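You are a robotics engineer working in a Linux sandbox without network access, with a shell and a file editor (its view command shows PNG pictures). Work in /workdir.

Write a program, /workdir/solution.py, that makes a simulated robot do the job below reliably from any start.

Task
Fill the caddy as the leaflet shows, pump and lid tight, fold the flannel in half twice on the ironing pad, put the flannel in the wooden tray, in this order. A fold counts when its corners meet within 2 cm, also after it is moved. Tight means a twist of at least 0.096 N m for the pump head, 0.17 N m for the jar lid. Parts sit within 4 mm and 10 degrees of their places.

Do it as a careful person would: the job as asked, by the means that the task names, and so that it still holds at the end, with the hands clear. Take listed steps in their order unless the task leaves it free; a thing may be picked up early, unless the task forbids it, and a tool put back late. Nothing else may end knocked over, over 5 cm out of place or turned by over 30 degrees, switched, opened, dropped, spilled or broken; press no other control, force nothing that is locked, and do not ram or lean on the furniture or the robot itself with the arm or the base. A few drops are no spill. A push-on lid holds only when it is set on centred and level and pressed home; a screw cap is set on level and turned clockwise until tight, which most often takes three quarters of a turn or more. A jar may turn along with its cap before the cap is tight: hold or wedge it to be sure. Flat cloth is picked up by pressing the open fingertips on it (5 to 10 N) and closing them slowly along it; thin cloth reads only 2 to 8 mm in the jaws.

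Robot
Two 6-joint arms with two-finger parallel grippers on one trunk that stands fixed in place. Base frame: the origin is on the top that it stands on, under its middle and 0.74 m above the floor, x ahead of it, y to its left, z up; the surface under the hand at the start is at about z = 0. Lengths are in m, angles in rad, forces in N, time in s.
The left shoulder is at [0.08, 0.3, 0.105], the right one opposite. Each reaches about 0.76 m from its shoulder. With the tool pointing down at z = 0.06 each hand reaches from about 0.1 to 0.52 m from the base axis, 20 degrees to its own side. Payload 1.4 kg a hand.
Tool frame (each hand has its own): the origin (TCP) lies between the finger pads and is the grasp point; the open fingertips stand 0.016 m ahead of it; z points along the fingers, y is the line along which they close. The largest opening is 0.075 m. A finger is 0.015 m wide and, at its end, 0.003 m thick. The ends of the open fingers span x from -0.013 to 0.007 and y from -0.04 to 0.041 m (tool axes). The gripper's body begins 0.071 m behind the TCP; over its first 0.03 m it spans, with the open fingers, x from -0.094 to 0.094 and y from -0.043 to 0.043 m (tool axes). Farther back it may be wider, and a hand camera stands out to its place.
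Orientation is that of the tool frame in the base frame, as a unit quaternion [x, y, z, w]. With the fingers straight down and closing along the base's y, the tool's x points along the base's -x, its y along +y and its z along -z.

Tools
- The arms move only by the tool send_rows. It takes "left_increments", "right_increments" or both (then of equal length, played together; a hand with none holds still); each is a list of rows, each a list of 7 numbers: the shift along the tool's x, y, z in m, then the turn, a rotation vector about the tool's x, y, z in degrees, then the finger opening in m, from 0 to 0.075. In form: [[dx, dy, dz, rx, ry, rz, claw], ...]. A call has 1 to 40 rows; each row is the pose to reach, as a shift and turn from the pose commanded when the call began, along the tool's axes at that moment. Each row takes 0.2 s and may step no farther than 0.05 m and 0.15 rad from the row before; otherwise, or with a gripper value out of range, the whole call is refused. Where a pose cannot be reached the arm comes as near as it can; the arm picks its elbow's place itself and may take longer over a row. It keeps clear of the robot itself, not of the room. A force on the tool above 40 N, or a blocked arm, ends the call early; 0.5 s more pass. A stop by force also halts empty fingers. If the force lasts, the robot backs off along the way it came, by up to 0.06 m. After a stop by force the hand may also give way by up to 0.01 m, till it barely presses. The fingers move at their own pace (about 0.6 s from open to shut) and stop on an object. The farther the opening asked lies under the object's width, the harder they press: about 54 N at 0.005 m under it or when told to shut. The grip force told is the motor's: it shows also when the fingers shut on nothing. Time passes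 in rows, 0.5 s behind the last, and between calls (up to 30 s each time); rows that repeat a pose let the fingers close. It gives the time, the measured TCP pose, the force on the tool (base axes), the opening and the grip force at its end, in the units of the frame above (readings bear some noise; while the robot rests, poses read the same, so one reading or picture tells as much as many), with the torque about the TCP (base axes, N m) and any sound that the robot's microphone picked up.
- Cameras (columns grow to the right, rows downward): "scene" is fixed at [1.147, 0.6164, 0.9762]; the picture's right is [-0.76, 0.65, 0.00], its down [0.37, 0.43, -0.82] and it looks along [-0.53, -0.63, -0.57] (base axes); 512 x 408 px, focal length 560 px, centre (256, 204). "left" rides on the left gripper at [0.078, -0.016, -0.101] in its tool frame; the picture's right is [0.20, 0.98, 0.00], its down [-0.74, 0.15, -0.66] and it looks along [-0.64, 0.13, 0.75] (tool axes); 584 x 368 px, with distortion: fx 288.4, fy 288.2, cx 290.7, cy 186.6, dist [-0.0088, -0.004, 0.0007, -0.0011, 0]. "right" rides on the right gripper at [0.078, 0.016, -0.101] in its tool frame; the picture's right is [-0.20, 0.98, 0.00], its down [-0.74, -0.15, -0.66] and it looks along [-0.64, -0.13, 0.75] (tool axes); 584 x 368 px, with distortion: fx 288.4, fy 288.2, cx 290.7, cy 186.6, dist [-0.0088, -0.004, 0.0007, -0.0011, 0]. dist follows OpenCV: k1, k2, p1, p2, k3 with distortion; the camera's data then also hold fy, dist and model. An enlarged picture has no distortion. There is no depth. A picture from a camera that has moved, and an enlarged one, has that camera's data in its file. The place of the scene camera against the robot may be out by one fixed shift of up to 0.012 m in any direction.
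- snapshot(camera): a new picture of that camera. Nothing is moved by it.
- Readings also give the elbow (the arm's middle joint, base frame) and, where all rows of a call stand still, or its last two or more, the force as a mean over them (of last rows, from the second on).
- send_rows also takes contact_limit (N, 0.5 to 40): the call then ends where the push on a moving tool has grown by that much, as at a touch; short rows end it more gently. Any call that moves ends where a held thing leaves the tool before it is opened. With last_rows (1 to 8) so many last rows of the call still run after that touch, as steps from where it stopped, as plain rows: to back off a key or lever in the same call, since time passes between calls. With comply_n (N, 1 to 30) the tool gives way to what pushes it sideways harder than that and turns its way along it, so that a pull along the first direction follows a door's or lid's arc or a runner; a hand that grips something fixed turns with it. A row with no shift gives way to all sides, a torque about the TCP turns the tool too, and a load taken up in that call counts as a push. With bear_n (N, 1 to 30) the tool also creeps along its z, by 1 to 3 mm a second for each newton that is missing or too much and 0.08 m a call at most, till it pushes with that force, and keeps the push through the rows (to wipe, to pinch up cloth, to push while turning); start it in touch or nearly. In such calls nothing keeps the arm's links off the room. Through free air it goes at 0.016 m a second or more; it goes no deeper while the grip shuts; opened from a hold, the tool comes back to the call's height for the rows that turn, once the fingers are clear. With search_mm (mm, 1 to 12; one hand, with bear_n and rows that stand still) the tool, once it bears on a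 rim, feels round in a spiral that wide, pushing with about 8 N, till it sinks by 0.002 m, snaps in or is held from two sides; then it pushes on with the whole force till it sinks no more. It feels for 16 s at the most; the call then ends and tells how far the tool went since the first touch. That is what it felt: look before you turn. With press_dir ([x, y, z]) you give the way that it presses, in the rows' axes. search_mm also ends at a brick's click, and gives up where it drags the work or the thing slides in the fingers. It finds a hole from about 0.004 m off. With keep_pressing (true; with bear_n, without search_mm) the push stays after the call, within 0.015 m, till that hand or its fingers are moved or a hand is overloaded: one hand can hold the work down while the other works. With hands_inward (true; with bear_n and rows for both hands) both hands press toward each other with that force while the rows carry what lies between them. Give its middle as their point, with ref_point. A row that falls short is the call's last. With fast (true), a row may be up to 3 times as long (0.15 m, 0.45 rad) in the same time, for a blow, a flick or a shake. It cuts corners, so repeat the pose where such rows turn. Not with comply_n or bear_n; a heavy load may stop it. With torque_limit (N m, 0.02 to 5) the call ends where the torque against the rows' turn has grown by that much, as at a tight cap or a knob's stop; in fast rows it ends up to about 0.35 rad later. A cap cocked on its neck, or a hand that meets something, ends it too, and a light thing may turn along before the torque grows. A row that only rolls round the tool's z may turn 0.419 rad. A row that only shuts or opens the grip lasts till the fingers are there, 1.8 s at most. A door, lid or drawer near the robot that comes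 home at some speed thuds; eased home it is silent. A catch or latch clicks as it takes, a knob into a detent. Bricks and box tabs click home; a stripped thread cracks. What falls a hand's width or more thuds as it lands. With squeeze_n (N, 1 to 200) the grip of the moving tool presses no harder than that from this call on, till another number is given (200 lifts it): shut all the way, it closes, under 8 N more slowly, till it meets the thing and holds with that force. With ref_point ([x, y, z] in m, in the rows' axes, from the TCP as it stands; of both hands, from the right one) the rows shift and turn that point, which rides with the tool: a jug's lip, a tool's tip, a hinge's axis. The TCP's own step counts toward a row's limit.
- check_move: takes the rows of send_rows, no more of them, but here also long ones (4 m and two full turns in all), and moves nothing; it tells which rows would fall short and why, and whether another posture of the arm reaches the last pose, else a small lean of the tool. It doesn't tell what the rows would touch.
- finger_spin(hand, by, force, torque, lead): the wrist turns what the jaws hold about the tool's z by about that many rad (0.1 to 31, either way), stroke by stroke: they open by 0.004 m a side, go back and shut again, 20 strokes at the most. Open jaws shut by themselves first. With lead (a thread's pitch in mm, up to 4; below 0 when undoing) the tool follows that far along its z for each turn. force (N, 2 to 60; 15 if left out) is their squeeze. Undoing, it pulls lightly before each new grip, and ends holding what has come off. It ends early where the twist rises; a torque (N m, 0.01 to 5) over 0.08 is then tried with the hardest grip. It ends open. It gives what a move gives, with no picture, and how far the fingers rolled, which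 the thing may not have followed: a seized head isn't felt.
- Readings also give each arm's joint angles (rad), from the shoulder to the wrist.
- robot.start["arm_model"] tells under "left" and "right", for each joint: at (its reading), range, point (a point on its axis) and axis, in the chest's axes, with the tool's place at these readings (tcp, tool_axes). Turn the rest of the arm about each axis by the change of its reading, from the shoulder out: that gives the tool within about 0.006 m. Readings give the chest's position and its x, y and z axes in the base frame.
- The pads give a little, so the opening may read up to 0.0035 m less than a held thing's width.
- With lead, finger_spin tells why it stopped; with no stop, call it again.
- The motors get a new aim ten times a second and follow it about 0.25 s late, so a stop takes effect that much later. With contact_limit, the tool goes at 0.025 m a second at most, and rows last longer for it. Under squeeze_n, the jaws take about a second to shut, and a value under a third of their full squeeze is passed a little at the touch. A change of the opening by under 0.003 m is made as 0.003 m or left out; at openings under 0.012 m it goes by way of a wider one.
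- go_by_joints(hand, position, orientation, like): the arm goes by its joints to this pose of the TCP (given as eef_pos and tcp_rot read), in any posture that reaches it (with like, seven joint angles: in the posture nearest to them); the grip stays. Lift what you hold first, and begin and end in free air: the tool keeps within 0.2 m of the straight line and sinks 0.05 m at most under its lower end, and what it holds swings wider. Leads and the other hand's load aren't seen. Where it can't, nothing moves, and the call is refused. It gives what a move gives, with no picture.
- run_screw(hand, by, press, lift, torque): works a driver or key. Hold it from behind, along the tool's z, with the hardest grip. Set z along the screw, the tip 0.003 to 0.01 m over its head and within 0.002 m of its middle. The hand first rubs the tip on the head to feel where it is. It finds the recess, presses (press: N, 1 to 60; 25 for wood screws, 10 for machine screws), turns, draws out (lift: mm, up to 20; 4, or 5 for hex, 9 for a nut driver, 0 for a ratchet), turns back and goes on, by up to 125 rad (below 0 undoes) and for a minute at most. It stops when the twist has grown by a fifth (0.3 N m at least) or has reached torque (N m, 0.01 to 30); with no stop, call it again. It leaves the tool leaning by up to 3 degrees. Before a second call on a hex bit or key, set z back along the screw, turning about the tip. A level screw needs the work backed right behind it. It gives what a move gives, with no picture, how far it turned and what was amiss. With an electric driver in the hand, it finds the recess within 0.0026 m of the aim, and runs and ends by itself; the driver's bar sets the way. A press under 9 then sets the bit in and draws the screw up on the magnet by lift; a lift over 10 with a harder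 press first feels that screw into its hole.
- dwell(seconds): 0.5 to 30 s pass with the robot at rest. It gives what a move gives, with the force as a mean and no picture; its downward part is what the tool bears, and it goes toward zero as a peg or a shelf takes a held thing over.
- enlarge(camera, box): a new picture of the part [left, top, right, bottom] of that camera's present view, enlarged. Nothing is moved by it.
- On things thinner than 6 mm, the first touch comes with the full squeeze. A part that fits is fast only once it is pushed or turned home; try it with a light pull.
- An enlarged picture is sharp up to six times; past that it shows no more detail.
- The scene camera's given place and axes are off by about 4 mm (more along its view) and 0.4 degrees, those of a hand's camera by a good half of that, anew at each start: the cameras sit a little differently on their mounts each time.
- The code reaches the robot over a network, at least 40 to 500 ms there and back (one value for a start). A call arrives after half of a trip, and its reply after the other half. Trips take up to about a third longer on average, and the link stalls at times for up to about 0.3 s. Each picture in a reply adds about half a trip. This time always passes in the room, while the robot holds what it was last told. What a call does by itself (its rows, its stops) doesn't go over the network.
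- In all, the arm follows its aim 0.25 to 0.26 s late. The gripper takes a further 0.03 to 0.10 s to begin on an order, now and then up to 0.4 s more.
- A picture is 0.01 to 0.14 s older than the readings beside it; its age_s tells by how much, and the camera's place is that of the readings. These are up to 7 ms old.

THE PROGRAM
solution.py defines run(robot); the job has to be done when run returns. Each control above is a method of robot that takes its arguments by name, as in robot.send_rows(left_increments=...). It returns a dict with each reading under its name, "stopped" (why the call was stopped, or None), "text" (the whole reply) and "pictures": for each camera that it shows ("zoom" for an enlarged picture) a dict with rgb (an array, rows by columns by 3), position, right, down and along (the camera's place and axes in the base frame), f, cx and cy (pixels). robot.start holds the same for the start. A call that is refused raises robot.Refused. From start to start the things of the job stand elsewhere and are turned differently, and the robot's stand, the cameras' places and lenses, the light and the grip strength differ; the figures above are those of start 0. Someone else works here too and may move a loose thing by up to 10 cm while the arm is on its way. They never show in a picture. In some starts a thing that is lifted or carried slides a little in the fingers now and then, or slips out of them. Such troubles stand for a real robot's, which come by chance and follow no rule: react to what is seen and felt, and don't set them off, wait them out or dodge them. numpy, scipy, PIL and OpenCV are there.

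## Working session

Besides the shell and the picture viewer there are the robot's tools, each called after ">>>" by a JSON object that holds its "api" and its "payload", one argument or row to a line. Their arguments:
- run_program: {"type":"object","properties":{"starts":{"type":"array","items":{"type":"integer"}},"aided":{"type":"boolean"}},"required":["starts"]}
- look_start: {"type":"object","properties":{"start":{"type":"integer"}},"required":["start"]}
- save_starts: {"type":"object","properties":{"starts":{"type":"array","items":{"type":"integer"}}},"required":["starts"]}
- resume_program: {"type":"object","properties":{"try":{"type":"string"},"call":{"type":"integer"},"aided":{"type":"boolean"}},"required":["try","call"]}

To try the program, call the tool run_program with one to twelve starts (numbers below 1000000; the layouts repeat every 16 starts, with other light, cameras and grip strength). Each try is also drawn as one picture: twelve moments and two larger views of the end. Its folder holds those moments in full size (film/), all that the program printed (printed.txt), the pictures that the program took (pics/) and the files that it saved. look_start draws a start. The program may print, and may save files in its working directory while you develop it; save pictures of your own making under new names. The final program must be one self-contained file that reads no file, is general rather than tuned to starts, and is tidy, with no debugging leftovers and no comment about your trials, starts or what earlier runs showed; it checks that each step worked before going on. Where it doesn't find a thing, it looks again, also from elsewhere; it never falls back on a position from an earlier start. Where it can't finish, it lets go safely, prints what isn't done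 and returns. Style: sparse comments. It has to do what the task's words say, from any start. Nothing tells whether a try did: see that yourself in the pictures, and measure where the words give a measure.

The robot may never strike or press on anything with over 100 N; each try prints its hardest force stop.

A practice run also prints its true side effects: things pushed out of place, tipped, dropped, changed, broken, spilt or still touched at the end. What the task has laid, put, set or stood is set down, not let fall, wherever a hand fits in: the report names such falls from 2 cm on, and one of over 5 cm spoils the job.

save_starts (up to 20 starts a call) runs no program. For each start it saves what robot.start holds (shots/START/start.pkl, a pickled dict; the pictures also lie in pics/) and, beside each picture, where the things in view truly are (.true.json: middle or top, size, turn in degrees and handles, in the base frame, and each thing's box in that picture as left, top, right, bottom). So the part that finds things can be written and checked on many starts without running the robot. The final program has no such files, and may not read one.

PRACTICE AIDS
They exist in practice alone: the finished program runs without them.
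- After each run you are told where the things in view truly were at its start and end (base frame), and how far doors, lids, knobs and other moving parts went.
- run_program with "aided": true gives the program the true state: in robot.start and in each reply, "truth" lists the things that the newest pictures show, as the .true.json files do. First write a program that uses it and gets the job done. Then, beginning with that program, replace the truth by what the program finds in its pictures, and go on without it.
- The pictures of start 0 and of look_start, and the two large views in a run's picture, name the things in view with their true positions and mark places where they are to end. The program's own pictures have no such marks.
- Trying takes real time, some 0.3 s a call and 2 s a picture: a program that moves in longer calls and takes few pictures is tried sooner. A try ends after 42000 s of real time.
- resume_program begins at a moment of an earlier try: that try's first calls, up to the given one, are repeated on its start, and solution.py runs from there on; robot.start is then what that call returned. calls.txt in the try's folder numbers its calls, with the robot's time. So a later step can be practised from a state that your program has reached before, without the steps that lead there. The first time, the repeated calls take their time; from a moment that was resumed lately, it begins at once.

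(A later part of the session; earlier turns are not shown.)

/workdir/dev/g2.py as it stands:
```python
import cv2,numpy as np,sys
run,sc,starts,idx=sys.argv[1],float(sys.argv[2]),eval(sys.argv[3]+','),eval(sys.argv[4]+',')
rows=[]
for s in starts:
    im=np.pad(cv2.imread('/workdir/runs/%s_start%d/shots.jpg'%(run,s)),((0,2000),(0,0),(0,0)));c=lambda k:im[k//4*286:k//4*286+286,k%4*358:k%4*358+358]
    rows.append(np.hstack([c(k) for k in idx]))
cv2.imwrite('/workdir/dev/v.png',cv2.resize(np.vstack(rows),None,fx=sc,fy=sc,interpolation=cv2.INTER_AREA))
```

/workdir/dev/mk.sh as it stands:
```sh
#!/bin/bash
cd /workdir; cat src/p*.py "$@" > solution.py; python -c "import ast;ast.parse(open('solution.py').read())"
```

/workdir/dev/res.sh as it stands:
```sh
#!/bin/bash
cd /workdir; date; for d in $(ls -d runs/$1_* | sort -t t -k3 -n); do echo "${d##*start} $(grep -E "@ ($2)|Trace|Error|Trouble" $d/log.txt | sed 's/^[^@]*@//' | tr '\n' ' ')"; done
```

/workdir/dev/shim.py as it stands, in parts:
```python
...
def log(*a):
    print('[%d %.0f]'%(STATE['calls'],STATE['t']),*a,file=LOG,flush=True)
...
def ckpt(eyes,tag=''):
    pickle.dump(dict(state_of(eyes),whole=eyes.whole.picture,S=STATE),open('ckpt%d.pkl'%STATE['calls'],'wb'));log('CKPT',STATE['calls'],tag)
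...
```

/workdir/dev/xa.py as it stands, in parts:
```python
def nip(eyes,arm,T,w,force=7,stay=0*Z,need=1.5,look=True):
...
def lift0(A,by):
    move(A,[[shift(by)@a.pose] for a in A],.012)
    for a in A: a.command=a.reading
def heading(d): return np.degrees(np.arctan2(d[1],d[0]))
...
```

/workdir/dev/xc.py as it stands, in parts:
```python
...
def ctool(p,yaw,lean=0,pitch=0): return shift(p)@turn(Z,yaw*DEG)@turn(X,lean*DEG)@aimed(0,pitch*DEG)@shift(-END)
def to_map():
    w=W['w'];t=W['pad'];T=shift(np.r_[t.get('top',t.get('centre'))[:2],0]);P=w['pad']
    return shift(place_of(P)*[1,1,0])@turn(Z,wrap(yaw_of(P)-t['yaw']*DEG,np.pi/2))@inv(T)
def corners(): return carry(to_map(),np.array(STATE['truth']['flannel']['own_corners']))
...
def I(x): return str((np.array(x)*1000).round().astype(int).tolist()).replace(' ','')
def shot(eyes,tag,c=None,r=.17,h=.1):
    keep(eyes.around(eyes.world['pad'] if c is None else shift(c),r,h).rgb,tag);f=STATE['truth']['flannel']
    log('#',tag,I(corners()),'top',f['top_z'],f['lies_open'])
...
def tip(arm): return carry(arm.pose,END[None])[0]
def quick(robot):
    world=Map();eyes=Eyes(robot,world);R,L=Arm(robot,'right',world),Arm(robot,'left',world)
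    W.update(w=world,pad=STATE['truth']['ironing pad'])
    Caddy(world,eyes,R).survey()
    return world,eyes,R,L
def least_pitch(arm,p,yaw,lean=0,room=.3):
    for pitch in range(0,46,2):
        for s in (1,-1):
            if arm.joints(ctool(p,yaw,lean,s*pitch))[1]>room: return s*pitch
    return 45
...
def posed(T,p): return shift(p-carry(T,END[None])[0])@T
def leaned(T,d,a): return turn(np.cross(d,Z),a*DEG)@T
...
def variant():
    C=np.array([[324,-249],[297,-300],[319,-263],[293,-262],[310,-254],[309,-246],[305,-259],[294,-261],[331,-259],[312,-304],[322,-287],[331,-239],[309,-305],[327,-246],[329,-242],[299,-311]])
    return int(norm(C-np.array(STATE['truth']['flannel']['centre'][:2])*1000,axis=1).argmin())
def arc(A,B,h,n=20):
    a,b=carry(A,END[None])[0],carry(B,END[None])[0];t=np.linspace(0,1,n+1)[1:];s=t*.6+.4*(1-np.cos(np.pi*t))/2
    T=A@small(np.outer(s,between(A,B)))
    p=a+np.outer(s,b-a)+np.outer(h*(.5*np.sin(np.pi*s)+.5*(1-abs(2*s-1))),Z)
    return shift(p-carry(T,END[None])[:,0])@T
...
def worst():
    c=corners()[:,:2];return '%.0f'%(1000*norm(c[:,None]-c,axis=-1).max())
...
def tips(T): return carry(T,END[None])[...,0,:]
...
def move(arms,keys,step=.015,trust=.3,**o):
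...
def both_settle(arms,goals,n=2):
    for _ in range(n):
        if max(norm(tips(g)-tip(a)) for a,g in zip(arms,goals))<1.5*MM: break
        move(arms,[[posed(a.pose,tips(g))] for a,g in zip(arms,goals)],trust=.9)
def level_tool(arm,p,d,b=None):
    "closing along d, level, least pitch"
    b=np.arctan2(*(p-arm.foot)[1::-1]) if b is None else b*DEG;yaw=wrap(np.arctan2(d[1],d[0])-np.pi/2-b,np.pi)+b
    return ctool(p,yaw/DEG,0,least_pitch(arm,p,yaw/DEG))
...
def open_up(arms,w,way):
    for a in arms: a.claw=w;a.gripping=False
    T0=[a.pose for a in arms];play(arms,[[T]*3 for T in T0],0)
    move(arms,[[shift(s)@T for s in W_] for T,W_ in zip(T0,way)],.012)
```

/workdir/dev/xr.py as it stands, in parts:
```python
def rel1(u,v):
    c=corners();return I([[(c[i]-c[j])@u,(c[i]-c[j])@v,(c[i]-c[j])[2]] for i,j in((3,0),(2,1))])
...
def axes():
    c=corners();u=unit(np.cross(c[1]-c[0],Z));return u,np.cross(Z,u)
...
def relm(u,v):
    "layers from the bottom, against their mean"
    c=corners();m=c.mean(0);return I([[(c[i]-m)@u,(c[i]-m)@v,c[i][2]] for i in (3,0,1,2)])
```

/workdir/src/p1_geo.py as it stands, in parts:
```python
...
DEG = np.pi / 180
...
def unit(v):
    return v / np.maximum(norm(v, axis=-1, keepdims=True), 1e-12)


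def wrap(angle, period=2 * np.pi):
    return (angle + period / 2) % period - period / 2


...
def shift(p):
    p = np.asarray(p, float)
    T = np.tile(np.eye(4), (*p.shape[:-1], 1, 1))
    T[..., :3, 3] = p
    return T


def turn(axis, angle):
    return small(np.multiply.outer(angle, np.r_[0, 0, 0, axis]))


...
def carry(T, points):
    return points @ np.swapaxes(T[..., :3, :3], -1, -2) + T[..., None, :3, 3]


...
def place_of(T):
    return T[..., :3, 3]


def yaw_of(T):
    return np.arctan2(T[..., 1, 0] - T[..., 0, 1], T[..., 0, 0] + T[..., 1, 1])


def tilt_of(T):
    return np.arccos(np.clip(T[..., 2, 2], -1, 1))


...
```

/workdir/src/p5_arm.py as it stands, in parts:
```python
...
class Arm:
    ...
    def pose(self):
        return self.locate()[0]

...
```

```bash
cd /workdir; dev/res.sh 025 'halves|hung|laid|FOLD1|STOP|JUMP'; dev/res.sh 025 'EDGE|tip|FOLD2|low|RELAY|CARRY'; python dev/g2.py 025 .55 0,3,4,7,8 1,2,3,4,5,6,7,8
```

```text
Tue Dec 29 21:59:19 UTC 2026
0  halves [112,-99,116,-109] side [-58,-51,40,55]  hung [[-12,18,-11],[-30,30,14]]  laid [[-11,15,-6],[-21,14,-6]]  FOLD1 0.012 15 [[-12,15,-6],[-22,14,-6]] 
1  halves [111,-106,107,-87] side [-56,-42,53,66]  hung [[-10,33,-21],[-7,35,58]]  laid [[4,32,0],[-97,14,-2]]  STOP stopped in row 1 (left hand): the arm was blocked (arm near the other arm); the commanded   FOLD1 0.022 15 [[4,32,-1],[-90,23,-3]] 
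2  halves [110,-97,118,-105] side [-61,-50,42,57]  hung [[-1,20,-4],[-25,37,15]]  STOP stopped in row 16 (left hand): the arm was blocked (arm near the other arm); the commanded  laid [[-11,15,-6],[-20,18,-10]]  FOLD1 0.012 45 [[-11,15,-6],[-22,19,-9]] 
3  halves [105,-98,112,-104] side [-64,-50,42,58]  hung [[-12,19,-15],[-26,28,14]]  laid [[3,22,-4],[-19,23,-5]]  STOP stopped in row 1 (left hand): the arm was blocked (arm near the other arm); the commanded   FOLD1 0.022 45 [[3,21,-3],[-20,23,-5]] 
4  halves [108,-99,113,-101] side [-60,-46,46,58]  hung [[-11,17,-7],[-21,-4,-10]]  laid [[-14,11,-6],[-4,-2,-7]]  FOLD1 0.012 15 [[-15,11,-6],[-4,-2,-7]] 
5  halves [112,-98,110,-106] side [-56,-47,53,59]  hung [[-27,12,-5],[-11,1,-10]]  laid [[-14,8,-6],[-4,1,-7]]  FOLD1 0.022 15 [[-14,8,-6],[-4,1,-7]] 
6  halves [112,-102,113,-99] side [-60,-50,44,59]  hung [[-33,1,38],[-42,-2,8]]  laid [[-51,-11,0],[-11,-2,-8]]  STOP stopped in row 2 (left hand): the arm was blocked (arm near the other arm); the commanded   FOLD1 0.012 45 [[-51,-11,0],[-12,-4,-7]] 
7  halves [108,-99,131,-107] side [-63,-47,45,58]  hung [[-9,29,-7],[-24,29,25]]  STOP stopped in row 14 (left hand): the arm was blocked (arm near the other arm); the commanded  laid [[-7,26,-4],[-41,28,-10]]  STOP stopped in row 3 (left hand): the arm was blocked (arm near the other arm); the commanded   FOLD1 0.022 45 [[-9,25,-2],[-40,28,-9]] 
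8  halves [113,-98,114,-101] side [-62,-52,45,59]  hung [[-7,13,-3],[-32,13,7]]  laid [[-19,10,-6],[-16,7,-8]]  FOLD1 0.012 15 [[-19,10,-6],[-17,7,-8]] 
9  halves [108,-100,111,-105] side [-61,-47,44,61]  hung [[-11,18,-4],[-23,17,2]]  laid [[-9,17,-5],[-11,14,-7]]  FOLD1 0.022 15 [[-10,17,-5],[-10,14,-7]] 
10  halves [123,-104,133,-103] side [-56,-46,52,57]  hung [[-4,28,-15],[-17,24,9]]  STOP stopped in row 17 (left hand): the arm was blocked (arm near the other arm); the commanded  laid [[-29,10,0],[-30,17,-4]]  STOP stopped in row 3 (left hand): the arm was blocked (arm near the other arm); the commanded   FOLD1 0.012 45 [[-29,9,0],[-31,17,-2]] 
11  halves [111,-100,112,-106] side [-54,-48,48,55]  hung [[-31,39,-15],[-29,21,13]]  laid [[-21,17,-4],[-21,10,-7]]  FOLD1 0.022 45 [[-18,16,-5],[-21,14,-4]] 
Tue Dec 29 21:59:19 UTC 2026
0  EDGE held [53,-54]  tip [-1,-1,0] lean 44  FOLD2 0.045 0 [[-10,-13,25],[11,-8,30],[9,4,37],[-10,17,47]] 33  CARRY 0.045 0 change [[3,4],[-1,-2],[-2,-2],[-1,0]] z [26,30,44,19] 34 
1  EDGE held [38,-50]  tip [0,0,-1] lean 44  FOLD2 0.045 0 [[8,-47,25],[8,-57,31],[7,-48,62],[-23,152,25]] 212  CARRY 0.045 1 change [[-27,27],[-12,58],[13,-36],[25,-49]] z [20,30,8,7] 188 
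2  EDGE held [60,-52]  tip [-1,1,1] lean 43  FOLD2 0.06 0.055 [[-7,1,25],[14,3,29],[9,-45,25],[-17,41,60]] 90  CARRY 0.045 0 change [[-5,108],[2,-21],[-16,0],[19,-86]] z [35,8,35,8] 155 
3  EDGE held [56,-51]  tip [0,0,1] lean 44  FOLD2 0.06 0 [[-1,-1,25],[7,-4,31],[4,-6,40],[-9,11,43]] 22  CARRY 0.045 1 change [[-25,28],[7,-11],[7,-8],[12,-9]] z [10,18,35,8] 58 
4  EDGE held [36,-51]  tip [0,0,-1] lean 44  FOLD2 0.045 0 [[-15,-2,25],[6,-2,28],[6,-5,41],[3,8,43]] 21  CARRY 0.07 0 change [[-33,33],[10,-13],[13,-7],[9,-13]] z [12,20,28,8] 79 
5  EDGE held [36,-52]  tip [-1,1,0] lean 40  FOLD2 0.045 0.055 [[-12,28,25],[5,26,29],[5,-34,30],[2,-20,32]] 64  low moved [-1,0,1]  RELAY 1 [[3,15,25],[14,9,31],[-9,-19,25],[-8,-5,37]] 35  CARRY 0.07 1 change [[-47,-10],[-66,-23],[61,18],[52,16]] z [12,8,20,8] 105 
6  EDGE held [58,-49]  tip [0,-1,0] lean 44  FOLD2 0.06 0 [[-34,-14,25],[16,-4,25],[14,-8,33],[4,26,53]] 55  CARRY 0.07 0 change [[-1,65],[-4,-26],[0,-17],[5,-22]] z [8,13,29,8] 94 
7  EDGE held [55,-53]  tip [0,0,0] lean 45  FOLD2 0.06 0 [[-8,-1,25],[15,-5,26],[16,-3,31],[-23,8,44]] 41  CARRY 0.07 1 change [[-16,44],[10,-5],[4,-15],[2,-25]] z [8,9,29,8] 75 
8  EDGE held [38,-51]  tip [0,-1,0] lean 38  FOLD2 0.045 0.055 [[-10,31,25],[12,28,29],[7,-35,28],[-9,-24,32]] 69  low moved [-1,2,1]  RELAY 0 [[-13,15,25],[10,16,27],[4,-28,25],[-1,-3,38]] 47  CARRY 0.1 0 change [[-45,24],[22,-14],[4,11],[19,-21]] z [8,8,24,7] 99 
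9  EDGE held [43,-50]  tip [0,1,1] lean 39  FOLD2 0.045 0 [[-8,5,25],[6,-6,30],[3,-8,41],[-1,9,43]] 18  CARRY 0.1 1 change [[-77,38],[21,-11],[21,-15],[35,-12]] z [8,16,14,8] 128 
10  EDGE held [70,-50]  tip [-1,-1,0] lean 44  FOLD2 0.06 0 [[-12,-21,25],[19,-21,25],[4,-30,50],[-11,72,52]] 103  CARRY 0.1 0 change [[-16,20],[-32,-17],[15,24],[33,-27]] z [8,8,30,8] 90 
11  EDGE held [59,-51]  tip [0,0,1] lean 44  FOLD2 0.06 0.055 [[-12,23,25],[11,23,29],[7,-30,26],[-6,-17,31]] 56  low moved [-2,-2,-1]  RELAY 1 [[19,11,25],[25,4,31],[-29,-6,26],[-16,-9,57]] 55  CARRY 0.1 1 change [[-55,25],[-21,-10],[19,-9],[57,-6]] z [13,8,10,8] 93 
```

View /workdir/dev/v.png

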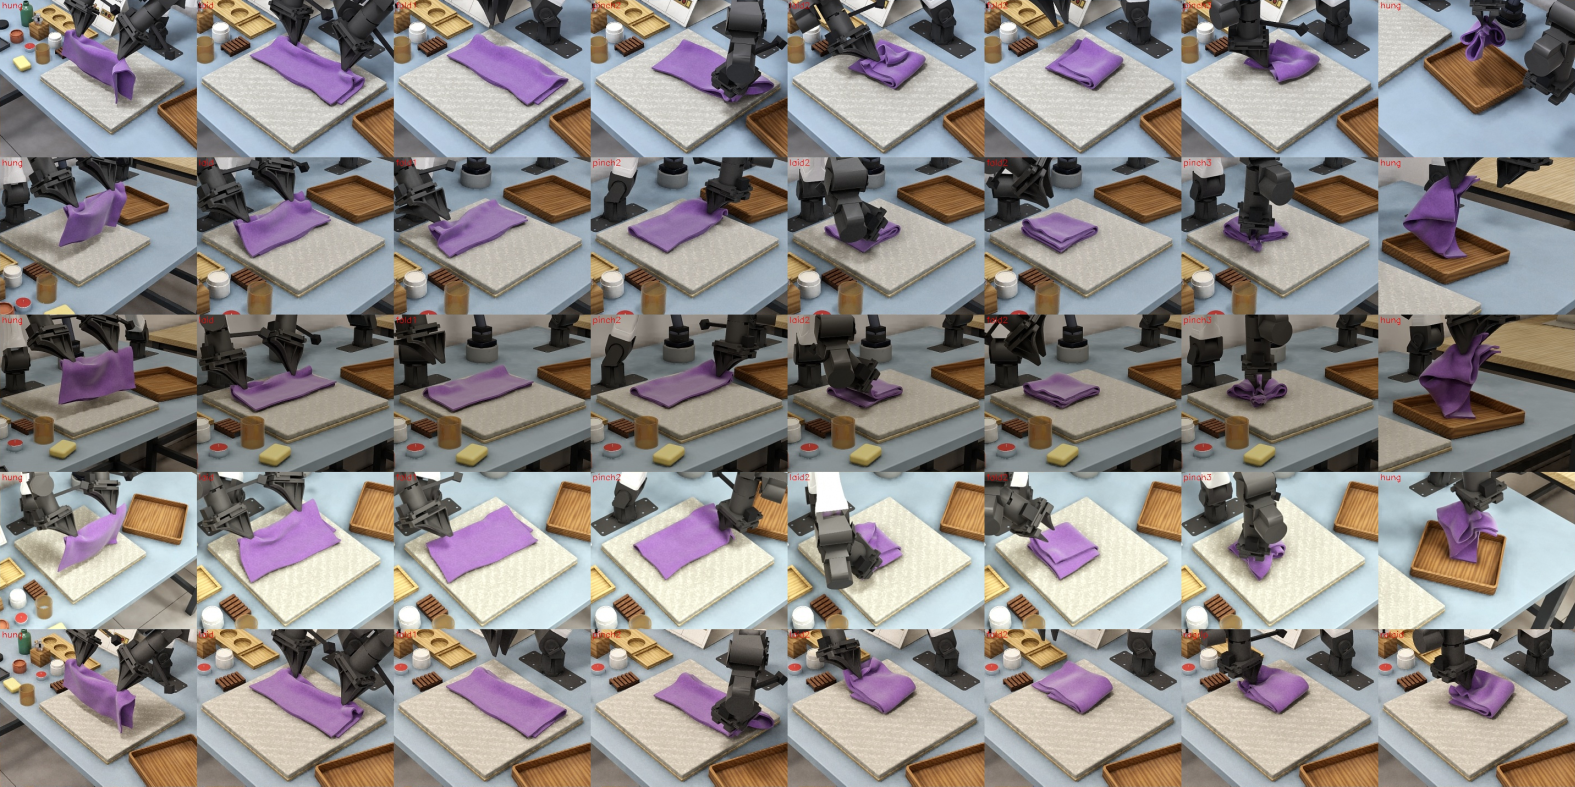

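```bash
cd /workdir; cat > dev/xb.py <<'EOF'
def fold1_mid(eyes,R,L,inset=.04,low=.014,lean=15,off=.001,w=.07,tilt=(0,32)):
    u,v=axes();A=(R,L);yaw=heading(u)-90
    for a,s,(i,j),b in zip(A,(1,-1),((0,3),(1,2)),tilt):
        c=corners();m=(c[i]+c[j])/2+s*inset*v+off*u;m[2]=.025
        if s<0: m=m+((tip(R)-m)@u)*u
        nip(eyes,a,ctool(m,yaw,0,b),w,6)
    shot(eyes,'pinched');c=corners();log('@ halves',I([(c[i]-tip(a))@u for a,k in zip(A,((0,3),(1,2))) for i in k]))
    lift0(A,.025*Z);P=place_of(eyes.world['pad']);m=(tip(R)+tip(L))/2;half=(tip(L)-tip(R))@v/2+.001;m=m*[1,1,0]+((P-m)@u)*u+.02*v
    K=lambda s,z,a:[posed(leaned(ctool(m,yaw,0,b),u,a),m+s*u+k*half*v+(.022+z)*Z) for k,b in zip((-1,1),tilt)]
    go=lambda ks,st:move(A,list(zip(*[K(*k) for k in ks])),st)
    go([(0,.09,15),(.01,.145,35),(.04,.145,40)],.015);shot(eyes,'hung',m+.04*u,.19,.18);log('@ hung',rel1(u,v),'tilt',[round(np.degrees(np.arcsin(-a.pose[:3,2]@v))) for a in A])
    go([(.03,.12,40),(-.035,.085,35),(-.07,.045,(35+lean)/2),(-.085,low,lean)],.011);shot(eyes,'laid');log('@ laid',rel1(u,v))
    open_up(A,.035,[[-.02*a.pose[:3,2],-.03*a.pose[:3,2]+.04*Z] for a in A]);L.go(ctool([.25,.3,.12],0));shot(eyes,'fold1');ckpt(eyes)
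    log('@ FOLD1 mid',rel1(u,v))
def fold1_near(eyes,R,L,depth=.045,D=.055,lean=40,inset=.04,low=.042):
    u,v=axes();A=(R,L);yaw=heading(u);d=unit(u+v)
    c=corners();c[:,2]=.025;w=D+.012;p=c[1]-(D-w/2)*d
    nip(eyes,L,ctool(p,yaw-45,0,least_pitch(L,p,yaw-45,0,.25)),w,6,-d)
    c=corners();c[:,2]=.025;w=depth+.012;p=c[0]+inset*v-(depth-w/2)*u
    nip(eyes,R,posed(leaned(ctool(p,yaw-90),-u,3),p),w,6,-u)
    lift0(A,.012*Z);move(A,[[shift(.035*u+.008*Z+.012*v)@a.pose] for a in A],.012);shot(eyes,'pinched')
    c=corners();v=unit((c[2]-c[3])*[1,1,0]);u=np.cross(v,Z);yaw=heading(u);c[:,2]=0
    H=[(.282-(tip(a)-c[i])@u,(tip(a)-c[i])@v) for a,i in zip(A,(3,2))];log('@ held',I(H))
    Q=[c[i]+h[0]*u+h[1]*v+low*Z for h,i in zip(H,(3,2))]
    G=[posed(leaned(ctool(Q[0],yaw-90),u,lean),Q[0]),posed(leaned(ctool(Q[1],yaw-135),unit(u-v),lean),Q[1])]
    move(A,[[shift(-.02*u+.015*Z)@a.pose] for a in A],.012)
    move(A,[arc(a.pose,g,.07,6) for a,g in zip(A,G)]);both_settle(A,G);shot(eyes,'hung');shot(eyes,'laid')
    log('@ tips',I([tip(a)-q for a,q in zip(A,Q)]),[round(180-np.degrees(tilt_of(a.pose))) for a in A])
    open_up(A,.03,[[-.03*a.pose[:3,2],-.045*a.pose[:3,2]+.03*Z] for a in A]);L.go(ctool([.25,.3,.12],0));shot(eyes,'fold1');ckpt(eyes)
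    log('@ FOLD1 near',rel1(u,v))
def strip():
    "corners: right end (low, top), left end (low, top); u toward the open edge"
    c=corners();v=unit((c[1]+c[2]-c[0]-c[3])*[1,1,0]);u=np.cross(v,Z);mid=carry(to_map(),np.array([STATE['truth']['flannel']['centre']]))[0]
    return c,u,v,np.sign((c.mean(0)-mid)@u)
def fold2_lean(eyes,R,depth=.05,over=.005,lean=45,off=.05,low=.05,force=8):
    c,u,v,s=strip();c[:,2]=.031;a=(c[1]+c[2])/2;w=min(depth+.012+abs((c[1]-c[2])@v)/2,.075);p=a-s*off*u-(depth-w/2)*v
    nip(eyes,R,posed(leaned(level_tool(R,p,v),-v,6),p),w,force,-v)
    side=np.clip(.31-(p[0]-s*.02),0,.04)
    lift0((R,),.012*Z);move((R,),[[shift(.06*v+.01*Z)@R.pose]],.012);shot(eyes,'pinch2')
    c=corners();b=(c[0]+c[3])/2*[1,1,0]+low*Z
    held=.282-(tip(R)-b)@v;log('@ EDGE held',I([held,(tip(R)-a)@u]));q=b-s*off*u+(held-over)*v
    move((R,),[[shift(-.02*v+.015*Z)@R.pose]],.012)
    B=posed(leaned(ctool(q,heading(u)),v,lean),q)
    move((R,),[arc(R.pose,B,.07,6)]);both_settle((R,),[B]);shot(eyes,'laid2');log('@ tip',I(tip(R)-q),'lean %.0f'%np.degrees(np.arcsin(R.pose[:3,2]@v)))
    back=-R.pose[:3,2];open_up((R,),.03,[[.03*back,.06*back+.01*Z,.07*back+.04*Z]]);shot(eyes,'fold2');log('@ FOLD2',relm(u,v),worst());ckpt(eyes)
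    return u,v,s
def carry_edge(eyes,R,u,v,s,depth,lam,off=.045,lean=20):
    c=corners();before=(c-c.mean(0));a=c.mean(0);a=a+((c@v).min()-a@v)*v;w=min(depth+.01,.075);p=a-s*off*u+(depth-w/2)*v;p[2]=.025+w/2*np.sin(lam*DEG)
    nip(eyes,R,posed(leaned(ctool(p,heading(u)),v,lam),p),w,8,v);shot(eyes,'pinch3',tip(R),.1,.05);T=R.pose;lift0((R,),.03*Z)
    tray=eyes.world['tray'];rot=wrap(yaw_of(tray)-heading(u)*DEG,np.pi/2);Q=turn(Z,rot)[:3,:3];d=Q@v;h=.16
    q=place_of(tray)*[1,1,0]+s*(.07-off)*(Q@u);K=lambda x,z,a:posed(leaned(ctool(q,heading(Q@u)),d,a),q+x*d+z*Z)
    move((R,),[[posed(leaned(T,v,15),tips(T)*[1,1,0]+.05*v+.11*Z),posed(leaned(T,v,15),tips(T)*[1,1,0]+.1*v+h*Z),K(.045,h,35)]],.018);shot(eyes,'hung',q,.15,.15);log('@ hung',relm(Q@u,d))
    move((R,),[[K(.045,.12,35),K(.01,.08,35),K(-.022,.045,(35+lean)/2),K(-.035,.022,lean)]],.011);shot(eyes,'down',q,.15,.05)
    back=-R.pose[:3,2];open_up((R,),.05,[[.03*back,.05*back+.04*Z]]);shot(eyes,'tray',q,.15,.05);c=corners();after=(c-c.mean(0))@Q
    log('@ CARRY',depth,lam,'change',I([[(after-before)[i]@u,(after-before)[i]@v] for i in (3,0,1,2)]),'z',I(c[[3,0,1,2],2]),worst())
def experiment(robot):
    world,eyes,R,L=quick(robot);V=variant()
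    (fold1_mid,fold1_near)[V%2](eyes,R,L)
    u,v,s=fold2_lean(eyes,R)
    carry_edge(eyes,R,u,v,s,(.045,.06)[V//2%2],(10,18,26)[V//4%3])
EOF
dev/mk.sh dev/devutil.py dev/shim.py dev/xc.py dev/xr.py dev/xa.py dev/xb.py
```

```text
(no output)
```

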